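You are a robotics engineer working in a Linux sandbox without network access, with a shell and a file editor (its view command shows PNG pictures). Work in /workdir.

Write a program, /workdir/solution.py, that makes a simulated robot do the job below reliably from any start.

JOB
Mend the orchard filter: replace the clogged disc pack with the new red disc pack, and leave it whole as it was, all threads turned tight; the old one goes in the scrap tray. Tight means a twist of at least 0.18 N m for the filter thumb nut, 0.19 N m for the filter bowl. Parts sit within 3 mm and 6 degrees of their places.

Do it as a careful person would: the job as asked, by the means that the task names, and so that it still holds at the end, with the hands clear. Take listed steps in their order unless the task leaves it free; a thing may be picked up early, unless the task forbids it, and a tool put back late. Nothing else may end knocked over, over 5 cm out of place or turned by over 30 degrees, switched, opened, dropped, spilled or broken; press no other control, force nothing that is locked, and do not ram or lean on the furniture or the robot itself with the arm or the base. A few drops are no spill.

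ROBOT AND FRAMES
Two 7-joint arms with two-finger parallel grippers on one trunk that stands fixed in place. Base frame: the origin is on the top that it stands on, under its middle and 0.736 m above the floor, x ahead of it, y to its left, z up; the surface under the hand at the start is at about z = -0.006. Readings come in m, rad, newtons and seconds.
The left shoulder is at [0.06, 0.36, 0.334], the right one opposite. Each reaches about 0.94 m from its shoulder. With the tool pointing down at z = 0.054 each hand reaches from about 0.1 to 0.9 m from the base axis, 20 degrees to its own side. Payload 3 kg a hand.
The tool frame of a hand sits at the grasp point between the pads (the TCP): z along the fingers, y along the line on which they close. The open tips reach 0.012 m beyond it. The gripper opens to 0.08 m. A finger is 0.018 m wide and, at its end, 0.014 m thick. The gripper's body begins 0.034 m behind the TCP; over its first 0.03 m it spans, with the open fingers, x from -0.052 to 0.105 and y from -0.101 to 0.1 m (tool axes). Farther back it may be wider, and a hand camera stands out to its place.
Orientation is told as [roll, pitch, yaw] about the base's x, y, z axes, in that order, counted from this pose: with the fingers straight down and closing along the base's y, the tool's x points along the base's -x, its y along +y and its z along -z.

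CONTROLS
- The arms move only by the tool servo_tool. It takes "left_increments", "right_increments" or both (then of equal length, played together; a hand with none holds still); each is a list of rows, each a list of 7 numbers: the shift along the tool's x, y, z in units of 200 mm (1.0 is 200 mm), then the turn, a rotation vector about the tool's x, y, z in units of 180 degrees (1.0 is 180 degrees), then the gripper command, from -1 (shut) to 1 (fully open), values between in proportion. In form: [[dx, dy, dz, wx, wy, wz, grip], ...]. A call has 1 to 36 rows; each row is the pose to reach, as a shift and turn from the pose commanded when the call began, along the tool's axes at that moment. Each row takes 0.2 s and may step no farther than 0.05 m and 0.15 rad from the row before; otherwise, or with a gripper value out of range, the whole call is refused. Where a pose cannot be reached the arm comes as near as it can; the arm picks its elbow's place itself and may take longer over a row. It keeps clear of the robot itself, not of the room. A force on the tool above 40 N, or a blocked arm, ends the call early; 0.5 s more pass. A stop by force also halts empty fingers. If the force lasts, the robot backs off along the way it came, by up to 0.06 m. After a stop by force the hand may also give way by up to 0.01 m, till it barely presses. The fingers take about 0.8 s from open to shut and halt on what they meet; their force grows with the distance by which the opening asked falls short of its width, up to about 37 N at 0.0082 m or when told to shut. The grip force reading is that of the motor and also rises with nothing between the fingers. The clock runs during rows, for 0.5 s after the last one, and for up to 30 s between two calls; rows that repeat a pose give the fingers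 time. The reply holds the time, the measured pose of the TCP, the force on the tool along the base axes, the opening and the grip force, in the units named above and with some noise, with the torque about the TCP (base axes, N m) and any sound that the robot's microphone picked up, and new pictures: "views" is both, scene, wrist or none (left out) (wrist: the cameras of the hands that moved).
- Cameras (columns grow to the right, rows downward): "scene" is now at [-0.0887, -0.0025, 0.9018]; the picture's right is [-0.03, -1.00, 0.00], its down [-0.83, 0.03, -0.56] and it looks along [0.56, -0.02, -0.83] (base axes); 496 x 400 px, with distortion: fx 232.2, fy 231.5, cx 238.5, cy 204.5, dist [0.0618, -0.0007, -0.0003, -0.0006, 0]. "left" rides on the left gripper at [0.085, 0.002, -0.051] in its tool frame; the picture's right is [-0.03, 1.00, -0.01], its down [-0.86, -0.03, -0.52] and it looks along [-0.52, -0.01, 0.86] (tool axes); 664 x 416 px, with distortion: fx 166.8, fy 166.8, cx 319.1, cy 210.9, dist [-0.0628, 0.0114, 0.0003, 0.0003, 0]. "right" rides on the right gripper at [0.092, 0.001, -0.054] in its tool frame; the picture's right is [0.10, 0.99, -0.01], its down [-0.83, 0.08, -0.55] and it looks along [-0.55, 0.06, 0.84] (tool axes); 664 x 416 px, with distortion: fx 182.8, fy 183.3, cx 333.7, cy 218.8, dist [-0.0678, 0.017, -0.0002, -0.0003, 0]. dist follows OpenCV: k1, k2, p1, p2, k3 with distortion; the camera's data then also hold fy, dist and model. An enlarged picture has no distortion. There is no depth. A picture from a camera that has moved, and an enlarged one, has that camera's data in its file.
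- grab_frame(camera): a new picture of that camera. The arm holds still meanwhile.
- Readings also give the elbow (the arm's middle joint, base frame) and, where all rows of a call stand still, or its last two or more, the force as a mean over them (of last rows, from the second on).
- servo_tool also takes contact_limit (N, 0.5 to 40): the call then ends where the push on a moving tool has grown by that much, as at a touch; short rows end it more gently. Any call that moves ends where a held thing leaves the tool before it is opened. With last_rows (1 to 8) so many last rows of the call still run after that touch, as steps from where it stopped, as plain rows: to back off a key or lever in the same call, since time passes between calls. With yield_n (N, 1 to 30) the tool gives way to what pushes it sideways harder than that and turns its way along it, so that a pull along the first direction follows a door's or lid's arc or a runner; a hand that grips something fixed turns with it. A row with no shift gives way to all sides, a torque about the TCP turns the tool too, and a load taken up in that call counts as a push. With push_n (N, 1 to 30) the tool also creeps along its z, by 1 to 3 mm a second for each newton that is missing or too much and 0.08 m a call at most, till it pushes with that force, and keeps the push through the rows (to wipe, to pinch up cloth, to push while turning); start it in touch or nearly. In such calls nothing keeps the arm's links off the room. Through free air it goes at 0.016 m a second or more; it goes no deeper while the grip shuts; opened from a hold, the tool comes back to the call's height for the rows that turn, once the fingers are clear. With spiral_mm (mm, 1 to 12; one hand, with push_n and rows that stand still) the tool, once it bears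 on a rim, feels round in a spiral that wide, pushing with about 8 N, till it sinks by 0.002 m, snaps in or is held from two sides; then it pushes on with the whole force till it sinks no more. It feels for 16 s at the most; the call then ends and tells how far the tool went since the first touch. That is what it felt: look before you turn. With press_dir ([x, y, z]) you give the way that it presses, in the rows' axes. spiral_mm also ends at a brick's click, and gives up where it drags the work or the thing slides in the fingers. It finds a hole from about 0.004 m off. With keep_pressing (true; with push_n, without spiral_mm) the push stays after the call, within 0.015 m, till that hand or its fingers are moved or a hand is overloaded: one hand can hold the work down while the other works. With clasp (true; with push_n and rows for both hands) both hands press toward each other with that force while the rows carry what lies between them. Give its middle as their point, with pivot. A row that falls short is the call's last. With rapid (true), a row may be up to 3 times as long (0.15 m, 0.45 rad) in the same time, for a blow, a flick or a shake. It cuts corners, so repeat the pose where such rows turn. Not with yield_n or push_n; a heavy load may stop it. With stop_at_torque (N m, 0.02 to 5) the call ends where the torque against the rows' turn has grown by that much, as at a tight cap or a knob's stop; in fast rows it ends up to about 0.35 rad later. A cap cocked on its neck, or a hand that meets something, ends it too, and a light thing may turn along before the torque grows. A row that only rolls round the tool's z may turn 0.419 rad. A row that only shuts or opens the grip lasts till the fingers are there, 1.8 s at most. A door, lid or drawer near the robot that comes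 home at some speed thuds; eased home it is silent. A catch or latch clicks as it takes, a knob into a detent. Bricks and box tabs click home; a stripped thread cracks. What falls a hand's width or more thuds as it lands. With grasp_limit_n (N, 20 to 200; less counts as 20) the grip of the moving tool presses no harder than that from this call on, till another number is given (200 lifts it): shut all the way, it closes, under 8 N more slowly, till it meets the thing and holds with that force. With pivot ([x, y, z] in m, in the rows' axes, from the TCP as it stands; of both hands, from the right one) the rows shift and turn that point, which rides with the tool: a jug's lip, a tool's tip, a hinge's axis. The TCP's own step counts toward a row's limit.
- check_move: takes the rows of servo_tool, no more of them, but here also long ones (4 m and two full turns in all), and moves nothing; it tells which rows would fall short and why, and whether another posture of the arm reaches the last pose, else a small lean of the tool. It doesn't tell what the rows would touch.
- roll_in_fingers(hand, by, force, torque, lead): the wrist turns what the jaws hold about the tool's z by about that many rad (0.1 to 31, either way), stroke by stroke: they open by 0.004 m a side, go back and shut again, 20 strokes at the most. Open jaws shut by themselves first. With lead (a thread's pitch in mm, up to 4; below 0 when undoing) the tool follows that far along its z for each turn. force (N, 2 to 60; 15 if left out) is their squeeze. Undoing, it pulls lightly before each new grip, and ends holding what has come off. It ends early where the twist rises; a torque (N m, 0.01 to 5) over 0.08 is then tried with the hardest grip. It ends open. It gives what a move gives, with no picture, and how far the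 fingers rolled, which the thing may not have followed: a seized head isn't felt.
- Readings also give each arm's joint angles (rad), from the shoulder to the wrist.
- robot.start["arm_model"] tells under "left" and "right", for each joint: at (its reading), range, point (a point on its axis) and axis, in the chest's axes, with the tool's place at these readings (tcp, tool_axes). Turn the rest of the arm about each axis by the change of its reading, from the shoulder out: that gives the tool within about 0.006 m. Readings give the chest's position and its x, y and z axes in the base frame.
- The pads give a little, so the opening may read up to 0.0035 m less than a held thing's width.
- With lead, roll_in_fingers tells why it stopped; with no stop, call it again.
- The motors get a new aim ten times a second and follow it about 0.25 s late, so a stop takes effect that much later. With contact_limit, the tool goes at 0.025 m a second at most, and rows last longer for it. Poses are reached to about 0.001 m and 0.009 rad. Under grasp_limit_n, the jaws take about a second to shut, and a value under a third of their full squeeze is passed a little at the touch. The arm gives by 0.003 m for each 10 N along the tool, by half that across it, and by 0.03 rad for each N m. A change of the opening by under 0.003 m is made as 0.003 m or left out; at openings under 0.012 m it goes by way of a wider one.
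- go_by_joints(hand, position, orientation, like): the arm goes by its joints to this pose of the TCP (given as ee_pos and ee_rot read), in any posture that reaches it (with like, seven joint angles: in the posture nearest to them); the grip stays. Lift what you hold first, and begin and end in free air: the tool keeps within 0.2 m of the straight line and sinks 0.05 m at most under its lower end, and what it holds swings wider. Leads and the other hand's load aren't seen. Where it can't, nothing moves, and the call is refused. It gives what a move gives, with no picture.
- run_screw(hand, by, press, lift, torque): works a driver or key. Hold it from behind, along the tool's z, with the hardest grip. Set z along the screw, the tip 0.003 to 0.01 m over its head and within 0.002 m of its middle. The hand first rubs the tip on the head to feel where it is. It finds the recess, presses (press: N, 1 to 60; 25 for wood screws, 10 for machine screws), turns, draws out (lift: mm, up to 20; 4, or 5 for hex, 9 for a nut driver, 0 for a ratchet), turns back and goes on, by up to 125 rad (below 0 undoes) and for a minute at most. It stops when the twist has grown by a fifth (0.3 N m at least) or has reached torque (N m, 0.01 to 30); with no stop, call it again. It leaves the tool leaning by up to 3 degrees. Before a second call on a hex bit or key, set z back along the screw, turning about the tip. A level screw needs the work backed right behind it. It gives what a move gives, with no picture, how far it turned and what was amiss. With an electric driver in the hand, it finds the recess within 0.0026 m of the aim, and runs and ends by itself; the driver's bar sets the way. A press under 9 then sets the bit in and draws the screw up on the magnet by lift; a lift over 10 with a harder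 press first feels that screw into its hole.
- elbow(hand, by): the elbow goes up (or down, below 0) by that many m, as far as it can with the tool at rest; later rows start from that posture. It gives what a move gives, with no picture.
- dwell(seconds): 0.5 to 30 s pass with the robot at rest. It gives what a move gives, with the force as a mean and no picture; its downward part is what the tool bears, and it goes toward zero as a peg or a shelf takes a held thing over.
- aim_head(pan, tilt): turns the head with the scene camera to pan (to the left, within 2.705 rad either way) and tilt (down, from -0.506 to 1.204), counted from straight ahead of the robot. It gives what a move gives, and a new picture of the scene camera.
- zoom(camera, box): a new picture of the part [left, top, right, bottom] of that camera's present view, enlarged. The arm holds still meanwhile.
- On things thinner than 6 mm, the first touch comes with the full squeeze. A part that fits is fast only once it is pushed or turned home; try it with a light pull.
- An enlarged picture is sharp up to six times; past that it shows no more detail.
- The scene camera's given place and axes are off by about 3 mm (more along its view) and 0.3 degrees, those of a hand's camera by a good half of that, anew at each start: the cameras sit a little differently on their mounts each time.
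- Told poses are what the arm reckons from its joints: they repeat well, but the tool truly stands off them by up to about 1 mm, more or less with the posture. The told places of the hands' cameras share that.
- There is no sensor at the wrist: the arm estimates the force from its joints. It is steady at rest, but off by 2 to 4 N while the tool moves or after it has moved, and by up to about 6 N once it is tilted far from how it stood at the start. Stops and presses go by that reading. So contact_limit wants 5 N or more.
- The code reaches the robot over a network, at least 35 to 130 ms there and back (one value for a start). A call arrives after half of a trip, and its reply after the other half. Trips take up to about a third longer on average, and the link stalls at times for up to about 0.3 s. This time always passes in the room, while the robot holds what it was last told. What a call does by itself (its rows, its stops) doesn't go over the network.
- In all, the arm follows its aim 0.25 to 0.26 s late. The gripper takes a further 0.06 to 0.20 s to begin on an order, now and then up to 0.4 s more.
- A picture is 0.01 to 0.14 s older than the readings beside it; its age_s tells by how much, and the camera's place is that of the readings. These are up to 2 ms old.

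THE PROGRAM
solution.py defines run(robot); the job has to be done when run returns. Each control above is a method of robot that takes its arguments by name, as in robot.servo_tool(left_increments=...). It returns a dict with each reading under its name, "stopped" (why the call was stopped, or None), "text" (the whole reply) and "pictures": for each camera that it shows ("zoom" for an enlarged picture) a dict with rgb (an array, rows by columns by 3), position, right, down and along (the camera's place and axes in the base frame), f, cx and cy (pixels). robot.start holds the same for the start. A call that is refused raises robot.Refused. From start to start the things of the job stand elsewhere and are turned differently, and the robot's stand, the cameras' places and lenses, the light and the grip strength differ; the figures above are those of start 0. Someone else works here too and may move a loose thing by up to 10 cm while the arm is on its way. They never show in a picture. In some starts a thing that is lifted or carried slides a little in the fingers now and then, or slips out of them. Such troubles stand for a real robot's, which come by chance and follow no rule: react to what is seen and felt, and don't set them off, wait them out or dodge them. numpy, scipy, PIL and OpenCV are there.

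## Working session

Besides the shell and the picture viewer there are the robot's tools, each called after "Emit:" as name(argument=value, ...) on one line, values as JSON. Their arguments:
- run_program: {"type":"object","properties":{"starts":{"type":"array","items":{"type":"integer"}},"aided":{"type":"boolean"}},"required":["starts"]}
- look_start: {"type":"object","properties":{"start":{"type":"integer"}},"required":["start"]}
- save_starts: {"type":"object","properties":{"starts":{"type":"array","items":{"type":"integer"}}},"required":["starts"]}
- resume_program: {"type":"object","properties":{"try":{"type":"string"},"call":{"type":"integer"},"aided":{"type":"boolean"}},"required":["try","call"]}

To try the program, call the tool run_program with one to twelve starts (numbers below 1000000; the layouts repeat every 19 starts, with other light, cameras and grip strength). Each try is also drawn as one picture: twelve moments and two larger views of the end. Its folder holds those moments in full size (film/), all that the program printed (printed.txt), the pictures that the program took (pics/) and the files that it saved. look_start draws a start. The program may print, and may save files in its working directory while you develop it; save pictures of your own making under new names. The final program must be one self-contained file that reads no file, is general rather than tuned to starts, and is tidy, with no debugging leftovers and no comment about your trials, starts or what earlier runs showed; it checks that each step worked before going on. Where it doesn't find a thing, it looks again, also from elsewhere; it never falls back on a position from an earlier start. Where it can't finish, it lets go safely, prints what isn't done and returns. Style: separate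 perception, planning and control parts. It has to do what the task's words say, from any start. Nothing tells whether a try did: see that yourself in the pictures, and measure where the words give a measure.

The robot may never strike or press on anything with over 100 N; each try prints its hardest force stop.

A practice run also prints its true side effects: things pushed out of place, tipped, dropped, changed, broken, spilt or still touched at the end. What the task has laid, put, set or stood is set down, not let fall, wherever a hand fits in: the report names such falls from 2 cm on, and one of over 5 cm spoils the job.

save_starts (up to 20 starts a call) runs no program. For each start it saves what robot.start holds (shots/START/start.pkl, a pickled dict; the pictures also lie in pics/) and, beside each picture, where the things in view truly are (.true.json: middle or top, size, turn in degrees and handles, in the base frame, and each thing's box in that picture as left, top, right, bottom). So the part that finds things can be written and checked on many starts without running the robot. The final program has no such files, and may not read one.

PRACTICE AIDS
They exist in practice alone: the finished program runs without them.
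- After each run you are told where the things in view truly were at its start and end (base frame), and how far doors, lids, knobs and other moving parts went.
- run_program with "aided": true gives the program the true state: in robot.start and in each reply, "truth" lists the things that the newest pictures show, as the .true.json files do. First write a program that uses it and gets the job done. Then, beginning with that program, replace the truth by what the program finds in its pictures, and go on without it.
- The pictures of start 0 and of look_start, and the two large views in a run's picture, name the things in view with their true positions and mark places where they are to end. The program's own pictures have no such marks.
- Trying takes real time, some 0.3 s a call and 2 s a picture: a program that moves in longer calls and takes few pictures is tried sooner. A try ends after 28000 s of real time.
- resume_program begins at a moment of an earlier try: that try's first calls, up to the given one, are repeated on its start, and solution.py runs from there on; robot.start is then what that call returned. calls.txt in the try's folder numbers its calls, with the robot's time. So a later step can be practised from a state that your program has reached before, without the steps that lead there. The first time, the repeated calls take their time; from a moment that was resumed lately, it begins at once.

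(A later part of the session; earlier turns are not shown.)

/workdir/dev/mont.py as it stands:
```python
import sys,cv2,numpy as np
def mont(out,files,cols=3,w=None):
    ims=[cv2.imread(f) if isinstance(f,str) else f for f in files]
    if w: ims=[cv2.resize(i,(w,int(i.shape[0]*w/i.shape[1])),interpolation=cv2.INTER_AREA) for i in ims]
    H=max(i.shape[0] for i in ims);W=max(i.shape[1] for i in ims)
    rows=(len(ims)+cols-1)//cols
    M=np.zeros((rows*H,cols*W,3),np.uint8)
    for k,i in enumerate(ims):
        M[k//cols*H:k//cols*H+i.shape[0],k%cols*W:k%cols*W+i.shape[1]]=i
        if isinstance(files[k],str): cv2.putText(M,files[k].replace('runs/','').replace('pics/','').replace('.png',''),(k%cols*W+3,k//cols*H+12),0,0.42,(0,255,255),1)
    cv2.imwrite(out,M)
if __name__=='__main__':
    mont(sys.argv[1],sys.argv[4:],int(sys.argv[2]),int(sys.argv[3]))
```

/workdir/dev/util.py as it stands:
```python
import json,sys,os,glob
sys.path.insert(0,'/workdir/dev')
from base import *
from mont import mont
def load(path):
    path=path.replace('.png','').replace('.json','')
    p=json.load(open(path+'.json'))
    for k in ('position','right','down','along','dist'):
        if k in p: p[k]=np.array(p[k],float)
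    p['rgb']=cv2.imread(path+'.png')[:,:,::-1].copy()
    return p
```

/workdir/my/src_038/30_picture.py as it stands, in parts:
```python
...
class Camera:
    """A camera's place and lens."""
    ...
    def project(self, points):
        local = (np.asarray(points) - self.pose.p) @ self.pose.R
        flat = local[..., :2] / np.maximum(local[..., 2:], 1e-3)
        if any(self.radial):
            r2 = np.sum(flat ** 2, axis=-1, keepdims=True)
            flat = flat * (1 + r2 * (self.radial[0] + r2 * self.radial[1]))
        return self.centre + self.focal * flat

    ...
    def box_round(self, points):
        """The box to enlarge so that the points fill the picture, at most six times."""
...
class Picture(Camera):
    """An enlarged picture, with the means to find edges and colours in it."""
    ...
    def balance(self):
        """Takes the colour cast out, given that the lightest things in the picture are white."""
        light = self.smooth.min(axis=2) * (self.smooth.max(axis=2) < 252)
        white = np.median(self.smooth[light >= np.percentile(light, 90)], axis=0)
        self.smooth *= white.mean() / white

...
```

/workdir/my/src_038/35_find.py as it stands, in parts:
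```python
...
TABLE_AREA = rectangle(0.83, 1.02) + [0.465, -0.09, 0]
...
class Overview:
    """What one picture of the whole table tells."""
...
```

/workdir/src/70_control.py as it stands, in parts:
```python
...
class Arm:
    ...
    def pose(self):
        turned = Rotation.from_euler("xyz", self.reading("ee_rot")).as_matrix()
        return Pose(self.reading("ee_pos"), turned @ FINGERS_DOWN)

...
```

View /workdir/my/a.png

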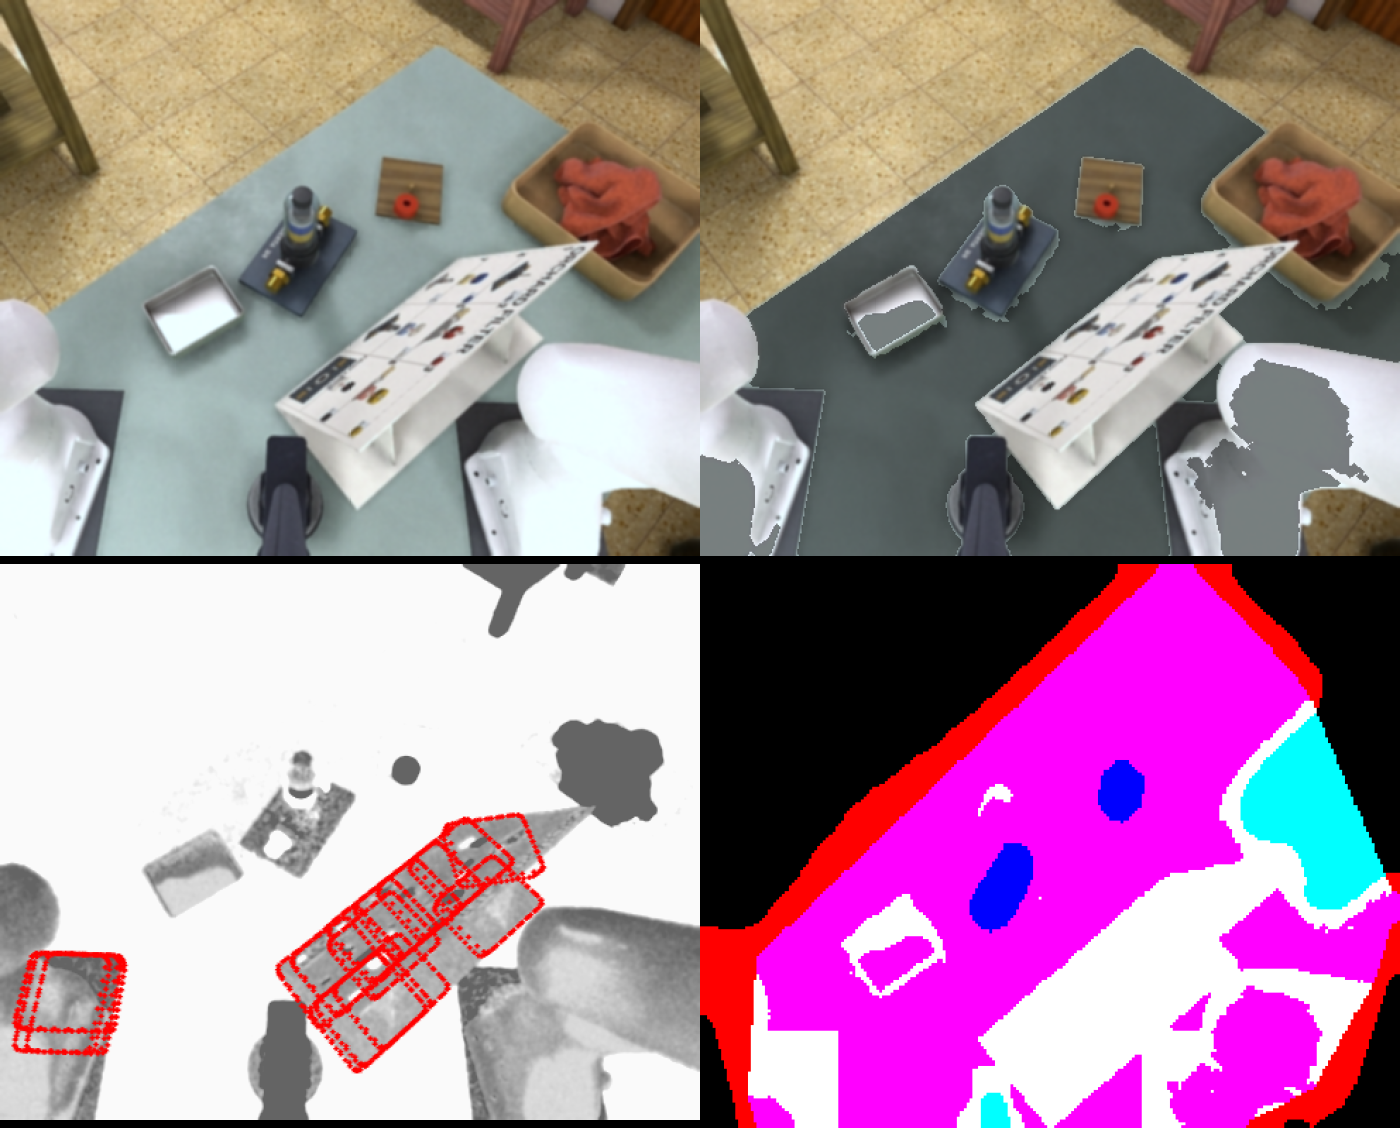

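```bash
cd /workdir && ls runs/045_start2005 runs/045_start2005/film; ls runs/045_start2005/pics | grep png | tr '\n' ' '; ls dev; python3 - <<'E'
import sys,glob
sys.path.insert(0,'dev')
from mont import mont
fs=sorted(glob.glob('runs/045_start2005/pics/*zoom.png'))
mont('my/a.png',fs[3:19],4,420)
E
```

```text
runs/045_start2005:
calls.txt
film
film.png
pics
printed.txt
solution.py

runs/045_start2005/film:
00_0s.png
01_27s.png
02_65s.png
03_91s.png
04_117s.png
05_170s.png
06_212s.png
07_301s.png
08_373s.png
09_468s.png
10_644s.png
11_715s.png
000_left.png 000_right.png 000_scene.png 009_zoom.png 014_zoom.png 020_zoom.png 024_zoom.png 030_zoom.png 063_zoom.png 074_zoom.png 083_zoom.png 097_zoom.png 102_zoom.png 108_zoom.png 124_zoom.png 130_zoom.png 135_zoom.png 139_zoom.png 144_zoom.png 148_zoom.png 153_zoom.png 158_zoom.png 162_zoom.png 171_zoom.png 176_zoom.png 181_zoom.png 186_zoom.png 200_zoom.png 205_zoom.png 210_zoom.png 214_zoom.png 220_zoom.png 224_zoom.png 228_zoom.png 233_zoom.png 238_zoom.png 247_zoom.png 252_zoom.png 257_zoom.png 261_zoom.png 275_zoom.png 280_zoom.png 285_zoom.png 289_zoom.png 294_zoom.png 299_zoom.png 303_zoom.png 307_zoom.png 313_zoom.png 321_zoom.png 326_zoom.png 331_zoom.png 335_zoom.png 349_zoom.png 354_zoom.png 358_zoom.png 363_zoom.png 368_zoom.png 372_zoom.png 376_zoom.png 380_zoom.png 386_zoom.png 394_zoom.png 399_zoom.png 404_zoom.png 408_zoom.png 422_zoom.png 427_zoom.png 431_zoom.png 435_zoom.png 440_zoom.png 445_zoom.png 449_zoom.png 453_zoom.png 458_zoom.png base.py
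build.sh
ed.py
hooks.py
lib.py
mont.py
resume.txt
seg.sh
short.sh
show.py
src_v1
summ.sh
t1.py
t10.py
t11.py
t12.py
t13.py
t14.py
t15.py
t16.py
t17.py
t18.py
t19.py
t2.py
t20.py
t21.py
t22.py
t23.py
t24.py
t25.py
t3.py
t30.py
t31.py
t32.py
t33.py
t34.py
t35.py
t36.py
t4.py
t40.py
t5.py
t6.py
t7.py
t8.py
t9.py
util.py
x_107.py
x_42.py
x_bowl.py
x_drop.py
x_idle.py
x_lie.py
x_spiral.py
x_tip.py
x_torque.py
```

View /workdir/my/a.png

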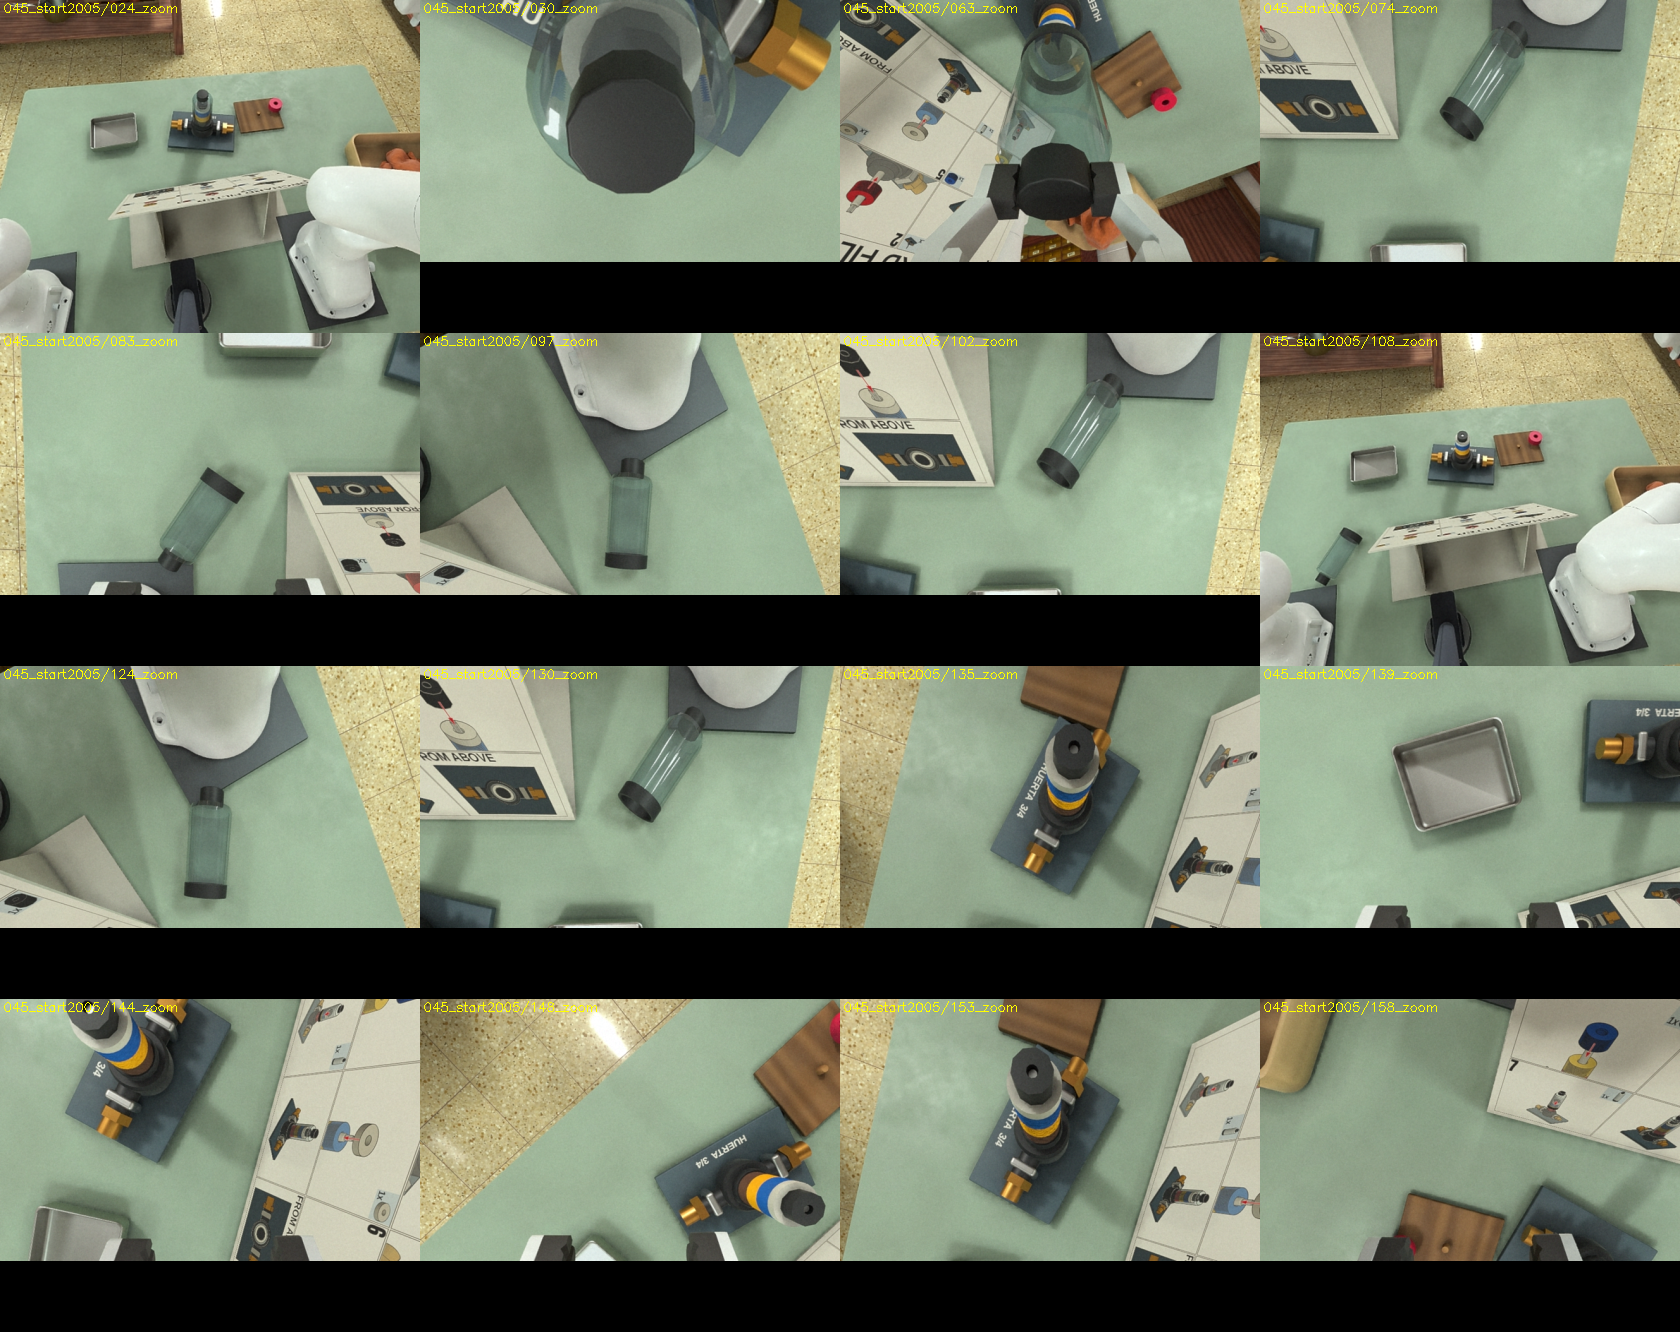

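```bash
cd /workdir && ls shots | tr '\n' ' '; ls shots/0 shots/0/pics; ls runs/*/f*_overview.pkl | wc -l; ls runs/*/f*_overview.pkl | sed 's/.*start\([0-9]*\).*/\1/' | sort -un | wc -l; grep -l find_flat dev/t*.py; nproc; cat dev/base.py | head -40; python3 - <<'E'
import sys,glob
sys.path.insert(0,'dev')
from mont import mont
mont('my/a.png',['runs/045_start2008/pics/000_scene.png','runs/045_start2008/pics/009_zoom.png'],2,600)
E
```

```text
0 1 10 11 12 13 14 15 16 17 18 19 2 20 21 22 23 24 25 26 27 28 29 3 30 31 32 33 34 35 36 37 38 39 4 40 41 42 43 44 45 46 47 48 49 5 50 51 52 53 54 55 56 57 58 59 6 60 61 62 63 64 65 66 67 68 69 7 70 71 72 73 74 75 76 77 78 79 8 80 81 82 83 84 85 86 87 88 89 9 90 91 92 93 94 95 96 97 98 99 shots/0:
pics
start.pkl

shots/0/pics:
000_left.json
000_left.png
000_left.true.json
000_right.json
000_right.png
000_right.true.json
000_scene.json
000_scene.png
000_scene.true.json
884
90
dev/t11.py
dev/t15.py
dev/t19.py
dev/t2.py
dev/t4.py
dev/t40.py
dev/t9.py
2
import numpy as np, cv2, pickle, time
from scipy.spatial.transform import Rotation as Rot
DOWN = np.diag([-1.0, 1.0, -1.0])
def rpy_to_R(rpy): return Rot.from_euler('xyz', rpy).as_matrix() @ DOWN
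def R_to_rpy(R): return Rot.from_matrix(R @ DOWN).as_euler('xyz')
class Arm:
    def __init__(s, robot, side):
        s.r = robot; s.side = side; s.last = robot.start; s.sync()
        w = s.last[side+'_grip_width']
        s.g = 1.0 if w > 0.078 else (-1.0 if s.last[side+'_gripper_force']>5 else w/0.04-1)
    def get(s, k): return np.array(s.last[s.side+'_'+k])
    def sync(s):
        s.p = s.get('ee_pos'); s.R = rpy_to_R(s.get('ee_rot'))
    def show(s, tag=''):
        L=s.last
        print(f"[{L['clock']:.1f}] {tag} pos", s.get('ee_pos'), 'rot', s.get('ee_rot'), 'F', s.get('wrist_force'), 'T', s.get('torque'), 'w', s.get('grip_width'), 'gf', s.get('gripper_force'), 'stop', L['stopped'])
    def move(s, p=None, R=None, g=None, step=0.04, ang=0.14, hold=0, **kw):
        p = s.p if p is None else np.array(p, float); R = s.R if R is None else R
        if g is not None: s.g = g
        while True:
            d = s.R.T @ (p - s.p); w = Rot.from_matrix(s.R.T @ R).as_rotvec()
            n = max(1, int(np.ceil(max(np.linalg.norm(d)/step, np.linalg.norm(w)/ang))))
            m = min(n, 36-hold)
            rows = [[*(d*k/n/0.2), *(w*k/n/np.pi), s.g] for k in range(1, m+1)]
            rows += [rows[-1]]*hold
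            s.last = s.r.servo_tool(**{s.side+'_increments': [[float(v) for v in r] for r in rows]}, **kw)
            if s.last['stopped']:
                s.sync(); return s.last
            s.p = s.p + s.R @ d*m/n; s.R = s.R @ Rot.from_rotvec(w*m/n).as_matrix()
            if m == n: return s.last
def save(name, pic):
    cv2.imwrite(name+'.png', pic['rgb'][:, :, ::-1])
def project(pic, P):
    P = np.atleast_2d(P) - pic['position']
    z = P @ pic['along']; x = P @ pic['right'] / z; y = P @ pic['down'] / z
    if pic.get('dist') is not None:
        k1,k2,p1,p2,k3 = pic['dist']; r2 = x*x+y*y; g = 1+r2*(k1+r2*(k2+r2*k3))
        x, y = x*g+2*p1*x*y+p2*(r2+2*x*x), y*g+p1*(r2+2*y*y)+2*p2*x*y
    return np.stack([pic['cx']+pic['f']*x, pic['cy']+pic.get('fy',pic['f'])*y], -1)
def zoom_at(robot, cam, pic, P, half):
```

View /workdir/my/a.png

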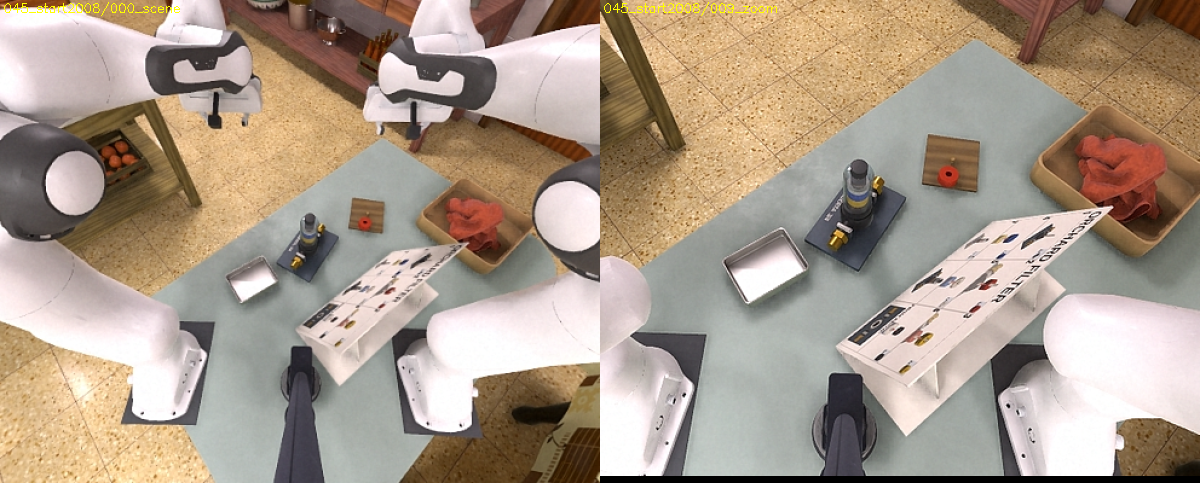

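```bash
cd /workdir && cat dev/t19.py; sed -n 12,40p dev/util.py; head -c 900 shots/0/pics/000_scene.true.json
```

```text
exec(open('/workdir/dev/lib.py').read())
ims=[]
for f in sys.argv[1:]:
    n,a,r,t=case(f); pic,table=a; ov=Overview(pic,table)
    im=np.ascontiguousarray(pic.rgb[:,:,::-1].astype(np.uint8)); raw=im.copy()
    im2=im.copy(); im2[ov.bare_pixels]=(im2[ov.bare_pixels]*0.5+[0,0,120]).astype(np.uint8)
    for th,col in ((HEAD,(0,0,255)),(BOARD,(255,0,0)),(TRAY,(255,0,255))):
        if th is TRAY:
            length, width, height = th.bulk[0][1, 0] * [2, 2, 1]
            alike = ndimage.uniform_filter(pic.likeness(th, ov.ground + height * UP), 19)
            spots = ov.ground[(depth_in(ov._unexplained()) > 0.32 * width) & (alike > 0.35)]
            for u,v in pic.project(spots): cv2.circle(im2,(int(u),int(v)),0,(255,0,0),-1)
        p=ov.find_flat(th); print(f,th.name,p and p.p)
        if p: draw(pic,th.shape,p,im,col); ov.explain(th,p)
    o=t.get('filter scrap'); c=np.array(o['top'] if o else (0.19,0.13,0)); print(o and o['top'])
    u,v=pic.project(c).astype(int); s=np.s_[max(0,v-60):v+60,max(0,u-70):u+70]
    ims+=[cv2.resize(x[s],None,fx=3,fy=3,interpolation=cv2.INTER_CUBIC) for x in (raw,im,im2)]
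mont('/workdir/my/show.png',ims,3,420)
{"time_s": 0.0, "things": [{"name": "filter head", "centre": [0.483, -0.097, 0.073], "size": [0.2, 0.13, 0.156], "yaw": 63.0, "tilt": 0, "foot_top_z": [-0.006, 0.151], "box": [229, 194, 281, 232]}, {"name": "red disc pack", "centre": [0.483, -0.333, 0.013], "size": [0.042, 0.042, 0.022], "yaw": 76.0, "tilt": 0, "foot_top_z": [0.002, 0.024], "box": [302, 204, 312, 214]}, {"name": "yellow disc pack", "centre": [0.483, -0.097, 0.095], "size": [0.042, 0.042, 0.022], "yaw": 63.0, "tilt": 0, "foot_top_z": [0.084, 0.106], "box": [251, 200, 262, 206]}, {"name": "blue disc pack", "centre": [0.483, -0.097, 0.117], "size": [0.042, 0.042, 0.022], "yaw": 63.0, "tilt": 0, "foot_top_z": [0.106, 0.128], "box": [251, 197, 262, 203]}, {"name": "filter collar", "centre": [0.483, -0.097, 0.133], "size": [0.042, 0.042, 0.01], "yaw": 63.0, "tilt": 0, "foot_top_z": [0.128, 0.138], "box": [251, 192, 262, 200]},
```

Emit:
save_starts(starts=[5000,5001,5002,5003,5004,5005,5006,5007,5008,5009,5010,5011,5012,5013,5014,5015,5016,5017,5018,5019])

```text
shots/5000: start.pkl, pics/000_scene.true.json, pics/000_right.true.json, pics/000_left.true.json
shots/5001: start.pkl, pics/000_scene.true.json, pics/000_right.true.json, pics/000_left.true.json
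shots/5002: start.pkl, pics/000_scene.true.json, pics/000_right.true.json, pics/000_left.true.json
shots/5003: start.pkl, pics/000_scene.true.json, pics/000_right.true.json, pics/000_left.true.json
shots/5004: start.pkl, pics/000_scene.true.json, pics/000_right.true.json, pics/000_left.true.json
shots/5005: start.pkl, pics/000_scene.true.json, pics/000_right.true.json, pics/000_left.true.json
shots/5006: start.pkl, pics/000_scene.true.json, pics/000_right.true.json, pics/000_left.true.json
shots/5007: start.pkl, pics/000_scene.true.json, pics/000_right.true.json, pics/000_left.true.json
shots/5008: start.pkl, pics/000_scene.true.json, pics/000_right.true.json, pics/000_left.true.json
shots/5009: start.pkl, pics/000_scene.true.json, pics/000_right.true.json, pics/000_left.true.json
shots/5010: start.pkl, pics/000_scene.true.json, pics/000_right.true.json, pics/000_left.true.json
shots/5011: start.pkl, pics/000_scene.true.json, pics/000_right.true.json, pics/000_left.true.json
shots/5012: start.pkl, pics/000_scene.true.json, pics/000_right.true.json, pics/000_left.true.json
shots/5013: start.pkl, pics/000_scene.true.json, pics/000_right.true.json, pics/000_left.true.json
shots/5014: start.pkl, pics/000_scene.true.json, pics/000_right.true.json, pics/000_left.true.json
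shots/5015: start.pkl, pics/000_scene.true.json, pics/000_right.true.json, pics/000_left.true.json
shots/5016: start.pkl, pics/000_scene.true.json, pics/000_right.true.json, pics/000_left.true.json
shots/5017: start.pkl, pics/000_scene.true.json, pics/000_right.true.json, pics/000_left.true.json
shots/5018: start.pkl, pics/000_scene.true.json, pics/000_right.true.json, pics/000_left.true.json
shots/5019: start.pkl, pics/000_scene.true.json, pics/000_right.true.json, pics/000_left.true.json
```

Emit:
save_starts(starts=[5020,5021,5022,5023,5024,5025,5026,5027,5028,5029,5030,5031,5032,5033,5034,5035,5036,5037,5038,5039])

```text
shots/5020: start.pkl, pics/000_scene.true.json, pics/000_right.true.json, pics/000_left.true.json
shots/5021: start.pkl, pics/000_scene.true.json, pics/000_right.true.json, pics/000_left.true.json
shots/5022: start.pkl, pics/000_scene.true.json, pics/000_right.true.json, pics/000_left.true.json
shots/5023: start.pkl, pics/000_scene.true.json, pics/000_right.true.json, pics/000_left.true.json
shots/5024: start.pkl, pics/000_scene.true.json, pics/000_right.true.json, pics/000_left.true.json
shots/5025: start.pkl, pics/000_scene.true.json, pics/000_right.true.json, pics/000_left.true.json
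shots/5026: start.pkl, pics/000_scene.true.json, pics/000_right.true.json, pics/000_left.true.json
shots/5027: start.pkl, pics/000_scene.true.json, pics/000_right.true.json, pics/000_left.true.json
shots/5028: start.pkl, pics/000_scene.true.json, pics/000_right.true.json, pics/000_left.true.json
shots/5029: start.pkl, pics/000_scene.true.json, pics/000_right.true.json, pics/000_left.true.json
shots/5030: start.pkl, pics/000_scene.true.json, pics/000_right.true.json, pics/000_left.true.json
shots/5031: start.pkl, pics/000_scene.true.json, pics/000_right.true.json, pics/000_left.true.json
shots/5032: start.pkl, pics/000_scene.true.json, pics/000_right.true.json, pics/000_left.true.json
shots/5033: start.pkl, pics/000_scene.true.json, pics/000_right.true.json, pics/000_left.true.json
shots/5034: start.pkl, pics/000_scene.true.json, pics/000_right.true.json, pics/000_left.true.json
shots/5035: start.pkl, pics/000_scene.true.json, pics/000_right.true.json, pics/000_left.true.json
shots/5036: start.pkl, pics/000_scene.true.json, pics/000_right.true.json, pics/000_left.true.json
shots/5037: start.pkl, pics/000_scene.true.json, pics/000_right.true.json, pics/000_left.true.json
shots/5038: start.pkl, pics/000_scene.true.json, pics/000_right.true.json, pics/000_left.true.json
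shots/5039: start.pkl, pics/000_scene.true.json, pics/000_right.true.json, pics/000_left.true.json
```

Emit:
save_starts(starts=[5040,5041,5042,5043,5044,5045,5046,5047,5048,5049,5050,5051,5052,5053,5054,5055,5056,5057,5058,5059])

```text
shots/5040: start.pkl, pics/000_scene.true.json, pics/000_right.true.json, pics/000_left.true.json
shots/5041: start.pkl, pics/000_scene.true.json, pics/000_right.true.json, pics/000_left.true.json
shots/5042: start.pkl, pics/000_scene.true.json, pics/000_right.true.json, pics/000_left.true.json
shots/5043: start.pkl, pics/000_scene.true.json, pics/000_right.true.json, pics/000_left.true.json
shots/5044: start.pkl, pics/000_scene.true.json, pics/000_right.true.json, pics/000_left.true.json
shots/5045: start.pkl, pics/000_scene.true.json, pics/000_right.true.json, pics/000_left.true.json
shots/5046: start.pkl, pics/000_scene.true.json, pics/000_right.true.json, pics/000_left.true.json
shots/5047: start.pkl, pics/000_scene.true.json, pics/000_right.true.json, pics/000_left.true.json
shots/5048: start.pkl, pics/000_scene.true.json, pics/000_right.true.json, pics/000_left.true.json
shots/5049: start.pkl, pics/000_scene.true.json, pics/000_right.true.json, pics/000_left.true.json
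shots/5050: start.pkl, pics/000_scene.true.json, pics/000_right.true.json, pics/000_left.true.json
shots/5051: start.pkl, pics/000_scene.true.json, pics/000_right.true.json, pics/000_left.true.json
shots/5052: start.pkl, pics/000_scene.true.json, pics/000_right.true.json, pics/000_left.true.json
shots/5053: start.pkl, pics/000_scene.true.json, pics/000_right.true.json, pics/000_left.true.json
shots/5054: start.pkl, pics/000_scene.true.json, pics/000_right.true.json, pics/000_left.true.json
shots/5055: start.pkl, pics/000_scene.true.json, pics/000_right.true.json, pics/000_left.true.json
shots/5056: start.pkl, pics/000_scene.true.json, pics/000_right.true.json, pics/000_left.true.json
shots/5057: start.pkl, pics/000_scene.true.json, pics/000_right.true.json, pics/000_left.true.json
shots/5058: start.pkl, pics/000_scene.true.json, pics/000_right.true.json, pics/000_left.true.json
shots/5059: start.pkl, pics/000_scene.true.json, pics/000_right.true.json, pics/000_left.true.json
```

Emit:
save_starts(starts=[5060,5061,5062,5063,5064,5065,5066,5067,5068,5069,5070,5071,5072,5073,5074,5075,5076,5077,5078,5079])

```text
shots/5060: start.pkl, pics/000_scene.true.json, pics/000_right.true.json, pics/000_left.true.json
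shots/5061: start.pkl, pics/000_scene.true.json, pics/000_right.true.json, pics/000_left.true.json
shots/5062: start.pkl, pics/000_scene.true.json, pics/000_right.true.json, pics/000_left.true.json
shots/5063: start.pkl, pics/000_scene.true.json, pics/000_right.true.json, pics/000_left.true.json
shots/5064: start.pkl, pics/000_scene.true.json, pics/000_right.true.json, pics/000_left.true.json
shots/5065: start.pkl, pics/000_scene.true.json, pics/000_right.true.json, pics/000_left.true.json
shots/5066: start.pkl, pics/000_scene.true.json, pics/000_right.true.json, pics/000_left.true.json
shots/5067: start.pkl, pics/000_scene.true.json, pics/000_right.true.json, pics/000_left.true.json
shots/5068: start.pkl, pics/000_scene.true.json, pics/000_right.true.json, pics/000_left.true.json
shots/5069: start.pkl, pics/000_scene.true.json, pics/000_right.true.json, pics/000_left.true.json
shots/5070: start.pkl, pics/000_scene.true.json, pics/000_right.true.json, pics/000_left.true.json
shots/5071: start.pkl, pics/000_scene.true.json, pics/000_right.true.json, pics/000_left.true.json
shots/5072: start.pkl, pics/000_scene.true.json, pics/000_right.true.json, pics/000_left.true.json
shots/5073: start.pkl, pics/000_scene.true.json, pics/000_right.true.json, pics/000_left.true.json
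shots/5074: start.pkl, pics/000_scene.true.json, pics/000_right.true.json, pics/000_left.true.json
shots/5075: start.pkl, pics/000_scene.true.json, pics/000_right.true.json, pics/000_left.true.json
shots/5076: start.pkl, pics/000_scene.true.json, pics/000_right.true.json, pics/000_left.true.json
shots/5077: start.pkl, pics/000_scene.true.json, pics/000_right.true.json, pics/000_left.true.json
shots/5078: start.pkl, pics/000_scene.true.json, pics/000_right.true.json, pics/000_left.true.json
shots/5079: start.pkl, pics/000_scene.true.json, pics/000_right.true.json, pics/000_left.true.json
```

Emit:
save_starts(starts=[5080,5081,5082,5083,5084,5085,5086,5087,5088,5089,5090,5091,5092,5093,5094,5095,5096,5097,5098,2008])

```text
shots/5080: start.pkl, pics/000_scene.true.json, pics/000_right.true.json, pics/000_left.true.json
shots/5081: start.pkl, pics/000_scene.true.json, pics/000_right.true.json, pics/000_left.true.json
shots/5082: start.pkl, pics/000_scene.true.json, pics/000_right.true.json, pics/000_left.true.json
shots/5083: start.pkl, pics/000_scene.true.json, pics/000_right.true.json, pics/000_left.true.json
shots/5084: start.pkl, pics/000_scene.true.json, pics/000_right.true.json, pics/000_left.true.json
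shots/5085: start.pkl, pics/000_scene.true.json, pics/000_right.true.json, pics/000_left.true.json
shots/5086: start.pkl, pics/000_scene.true.json, pics/000_right.true.json, pics/000_left.true.json
shots/5087: start.pkl, pics/000_scene.true.json, pics/000_right.true.json, pics/000_left.true.json
shots/5088: start.pkl, pics/000_scene.true.json, pics/000_right.true.json, pics/000_left.true.json
shots/5089: start.pkl, pics/000_scene.true.json, pics/000_right.true.json, pics/000_left.true.json
shots/5090: start.pkl, pics/000_scene.true.json, pics/000_right.true.json, pics/000_left.true.json
shots/5091: start.pkl, pics/000_scene.true.json, pics/000_right.true.json, pics/000_left.true.json
shots/5092: start.pkl, pics/000_scene.true.json, pics/000_right.true.json, pics/000_left.true.json
shots/5093: start.pkl, pics/000_scene.true.json, pics/000_right.true.json, pics/000_left.true.json
shots/5094: start.pkl, pics/000_scene.true.json, pics/000_right.true.json, pics/000_left.true.json
shots/5095: start.pkl, pics/000_scene.true.json, pics/000_right.true.json, pics/000_left.true.json
shots/5096: start.pkl, pics/000_scene.true.json, pics/000_right.true.json, pics/000_left.true.json
shots/5097: start.pkl, pics/000_scene.true.json, pics/000_right.true.json, pics/000_left.true.json
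shots/5098: start.pkl, pics/000_scene.true.json, pics/000_right.true.json, pics/000_left.true.json
shots/2008: start.pkl, pics/000_scene.true.json, pics/000_right.true.json, pics/000_left.true.json
```

```bash
cd /workdir && python3 - <<'E'
import json
for o in json.load(open('shots/2008/pics/000_scene.true.json'))['things']: print({k:v for k,v in o.items()})
E
cat > dev/mkset.py <<'E'
exec(open('/workdir/dev/lib.py').read())
import os,re
S=[]
for d in sorted(glob.glob('shots/*'),key=lambda s:int(s[6:])):
    st=pickle.load(open(d+'/start.pkl','rb')); data=st['pictures']['scene']; c=Camera(data)
    l,t,r,b=c.box_round(TABLE_AREA); k=496/(r-l); H=int(round((b-t)*k))
    z=dict(position=data['position'],right=data['right'],down=data['down'],along=data['along'],f=data['f']*k,cx=(data['cx']-l)*k,cy=(data['cy']-t)*k)
    u,v=np.meshgrid(np.arange(496),np.arange(H)); rays=np.dstack([(u-z['cx'])/z['f'],(v-z['cy'])/z['f'],np.ones(u.shape)])
    z['rgb']=cv2.remap(data['rgb'],c.project(c.pose@rays).astype(np.float32),None,cv2.INTER_CUBIC,borderMode=cv2.BORDER_REPLICATE)
    S.append(('s'+d[6:],z,{o['name']:o for o in json.load(open(d+'/pics/000_scene.true.json'))['things']}))
seen=set()
for d in sorted(glob.glob('runs/0*_start*'),reverse=True):
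    s=d.split('start')[1]; fs=sorted(glob.glob(d+'/f00*_overview.pkl'))
    if s in seen: continue
    if fs:
        n,a,r,t=pickle.load(open(fs[0],'rb'))
        if a[0][1]['rgb'].shape[1]==496: S.append(('r'+s,a[0][1],t)); seen.add(s)
    elif d[5:8] in('038','045'):
        S.append(('r'+s,load(sorted(glob.glob(d+'/pics/*zoom.png'))[0]),{})); seen.add(s)
pickle.dump(S,open('my/heads.pkl','wb')); print(len(S),len(seen))
E
python3 dev/mkset.py
cat > dev/t41.py <<'E'
exec(open('/workdir/dev/lib.py').read())
S=pickle.load(open('my/heads.pkl','rb'))
R=[]
for name,z,t in S:
    p=Picture(z); raw=p.smooth.copy(); p.balance(); o=Overview(p,0.0)
    tab=np.median(raw[o.bare_pixels],axis=0); top=np.percentile(raw.max(axis=2)[o.bare_pixels],[50,95,99,99.9])
    tone=np.log(tab+5); hue=tone-tone.mean()
    tb=np.log(np.median(p.smooth[o.bare_pixels],axis=0)+5); hb=tb-tb.mean()
    R.append((name,np.linalg.norm(hue),np.linalg.norm(hb),tab,top,(raw.max(axis=2)[o.bare_pixels]>250).mean(),o.bare_pixels.mean()))
for key,lab in ((1,'raw hue'),(2,'balanced hue')):
    print(lab)
    for r in sorted(R,key=lambda r:r[key])[:8]: print(r[0],'%.3f %.3f'%r[1:3],r[3].round(),r[4].round(),'%.3f %.2f'%r[5:])
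print('bright')
for r in sorted(R,key=lambda r:-r[4][0])[:6]: print(r[0],'%.3f %.3f'%r[1:3],r[3].round(),r[4].round(),'%.3f %.2f'%r[5:])
print('dark')
for r in sorted(R,key=lambda r:r[4][0])[:4]: print(r[0],'%.3f %.3f'%r[1:3],r[3].round(),r[4].round(),'%.3f %.2f'%r[5:])
print('ratio')
for r in sorted(R,key=lambda r:-r[4][3]/r[4][0])[:10]: print(r[0],'%.3f %.3f'%r[1:3],r[3].round(),r[4].round(),'%.3f %.2f'%r[5:])
E
python3 dev/t41.py
```

```text
{'name': 'filter head', 'centre': [0.411, -0.013, 0.076], 'size': [0.2, 0.13, 0.156], 'yaw': 150.0, 'tilt': 0, 'foot_top_z': [-0.002, 0.154], 'box': [228, 185, 280, 234]}
{'name': 'red disc pack', 'centre': [0.516, -0.211, 0.017], 'size': [0.042, 0.042, 0.022], 'yaw': 134.0, 'tilt': 0, 'foot_top_z': [0.006, 0.028], 'box': [296, 180, 307, 191]}
{'name': 'yellow disc pack', 'centre': [0.411, -0.013, 0.099], 'size': [0.042, 0.042, 0.022], 'yaw': 150.0, 'tilt': 0, 'foot_top_z': [0.088, 0.11], 'box': [249, 193, 261, 201]}
{'name': 'blue disc pack', 'centre': [0.411, -0.013, 0.121], 'size': [0.042, 0.042, 0.022], 'yaw': 150.0, 'tilt': 0, 'foot_top_z': [0.11, 0.132], 'box': [249, 191, 261, 198]}
{'name': 'filter collar', 'centre': [0.411, -0.013, 0.137], 'size': [0.042, 0.042, 0.01], 'yaw': 150.0, 'tilt': 0, 'foot_top_z': [0.132, 0.142], 'box': [250, 185, 261, 195]}
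{'name': 'filter thumb nut', 'centre': [0.411, -0.013, 0.151], 'size': [0.03, 0.029, 0.016], 'yaw': -159.0, 'tilt': 0, 'foot_top_z': [0.143, 0.159], 'box': [252, 185, 260, 192]}
{'name': 'filter bowl', 'centre': [0.411, -0.013, 0.125], 'size': [0.059, 0.058, 0.139], 'yaw': 38.0, 'tilt': 0, 'foot_top_z': [0.056, 0.195], 'box': [248, 176, 264, 207]}
{'name': 'clogged disc pack', 'centre': [0.411, -0.013, 0.077], 'size': [0.042, 0.042, 0.022], 'yaw': 150.0, 'tilt': 0, 'foot_top_z': [0.066, 0.088], 'box': [249, 197, 261, 204]}
{'name': 'filter scrap', 'top': [0.292, 0.162, 0.002], 'size': [0.134, 0.104], 'yaw': 125.0}
{'name': 'filter spares board', 'centre': [0.566, -0.225, 0.007], 'size': [0.14, 0.12, 0.018], 'yaw': 171.0, 'tilt': 0, 'foot_top_z': [-0.002, 0.016], 'box': [288, 163, 318, 193]}
309 109
raw hue
s5032 0.022 0.067 [173. 172. 168.] [173. 206. 212. 217.] 0.000 0.33
r2008 0.022 0.082 [165. 169. 164.] [169. 255. 255. 255.] 0.165 0.38
s2008 0.025 0.079 [162. 167. 162.] [167. 255. 255. 255.] 0.175 0.39
s5097 0.035 0.068 [114. 120. 115.] [120. 140. 142. 144.] 0.000 0.36
s5035 0.035 0.076 [147. 154. 147.] [154. 173. 178. 185.] 0.000 0.39
r211 0.036 0.070 [124. 127. 120.] [127. 147. 152. 158.] 0.000 0.36
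s5042 0.036 0.053 [171. 179. 171.] [179. 213. 216. 217.] 0.000 0.38
s95 0.036 0.069 [144. 152. 148.] [152. 179. 182. 184.] 0.000 0.39
balanced hue
s15 0.062 0.017 [180. 195. 181.] [195. 237. 241. 242.] 0.000 0.36
s5045 0.117 0.020 [155. 181. 158.] [181. 211. 216. 219.] 0.000 0.42
r15 0.063 0.024 [178. 193. 179.] [193. 240. 247. 249.] 0.000 0.35
s5084 0.051 0.025 [149. 159. 149.] [159. 197. 200. 201.] 0.000 0.36
r200 0.054 0.028 [153. 158. 146.] [158. 176. 179. 183.] 0.000 0.43
s62 0.063 0.029 [134. 147. 137.] [147. 176. 179. 181.] 0.000 0.38
s76 0.044 0.030 [181. 193. 185.] [193. 231. 235. 236.] 0.000 0.42
s6 0.115 0.031 [184. 202. 171.] [202. 232. 239. 247.] 0.000 0.38
bright
r1003 0.058 0.033 [200. 209. 193.] [210. 246. 252. 254.] 0.029 0.36
s83 0.073 0.074 [189. 206. 207.] [207. 236. 239. 243.] 0.000 0.40
r41 0.150 0.125 [164. 203. 191.] [203. 232. 236. 239.] 0.000 0.32
s5000 0.119 0.035 [173. 203. 178.] [203. 246. 251. 253.] 0.017 0.34
r109 0.140 0.072 [166. 203. 191.] [203. 235. 242. 246.] 0.000 0.35
s6 0.115 0.031 [184. 202. 171.] [202. 232. 239. 247.] 0.000 0.38
dark
r1007 0.123 0.113 [79. 93. 92.] [ 93. 114. 117. 119.] 0.000 0.38
s5048 0.069 0.078 [ 96. 104.  94.] [104. 117. 121. 124.] 0.000 0.31
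s56 0.163 0.097 [ 97. 107.  84.] [107. 135. 138. 140.] 0.000 0.35
s14 0.081 0.092 [ 97. 109.  99.] [109. 131. 134. 135.] 0.000 0.37
ratio
s2008 0.025 0.079 [162. 167. 162.] [167. 255. 255. 255.] 0.175 0.39
r2008 0.022 0.082 [165. 169. 164.] [169. 255. 255. 255.] 0.165 0.38
s4 0.190 0.116 [120. 128.  98.] [128. 169. 173. 174.] 0.000 0.37
r222 0.127 0.105 [134. 158. 157.] [159. 199. 209. 215.] 0.000 0.30
r108 0.064 0.087 [113. 122. 112.] [122. 151. 160. 165.] 0.000 0.32
s5003 0.129 0.074 [150. 163. 135.] [163. 204. 215. 220.] 0.000 0.39
s77 0.148 0.116 [123. 145. 118.] [145. 191. 194. 195.] 0.000 0.36
r2011 0.147 0.071 [161. 168. 137.] [168. 206. 220. 225.] 0.000 0.31
s5030 0.062 0.067 [141. 154. 143.] [154. 189. 193. 206.] 0.000 0.37
s37 0.168 0.107 [114. 143. 118.] [143. 183. 188. 191.] 0.000 0.34
```

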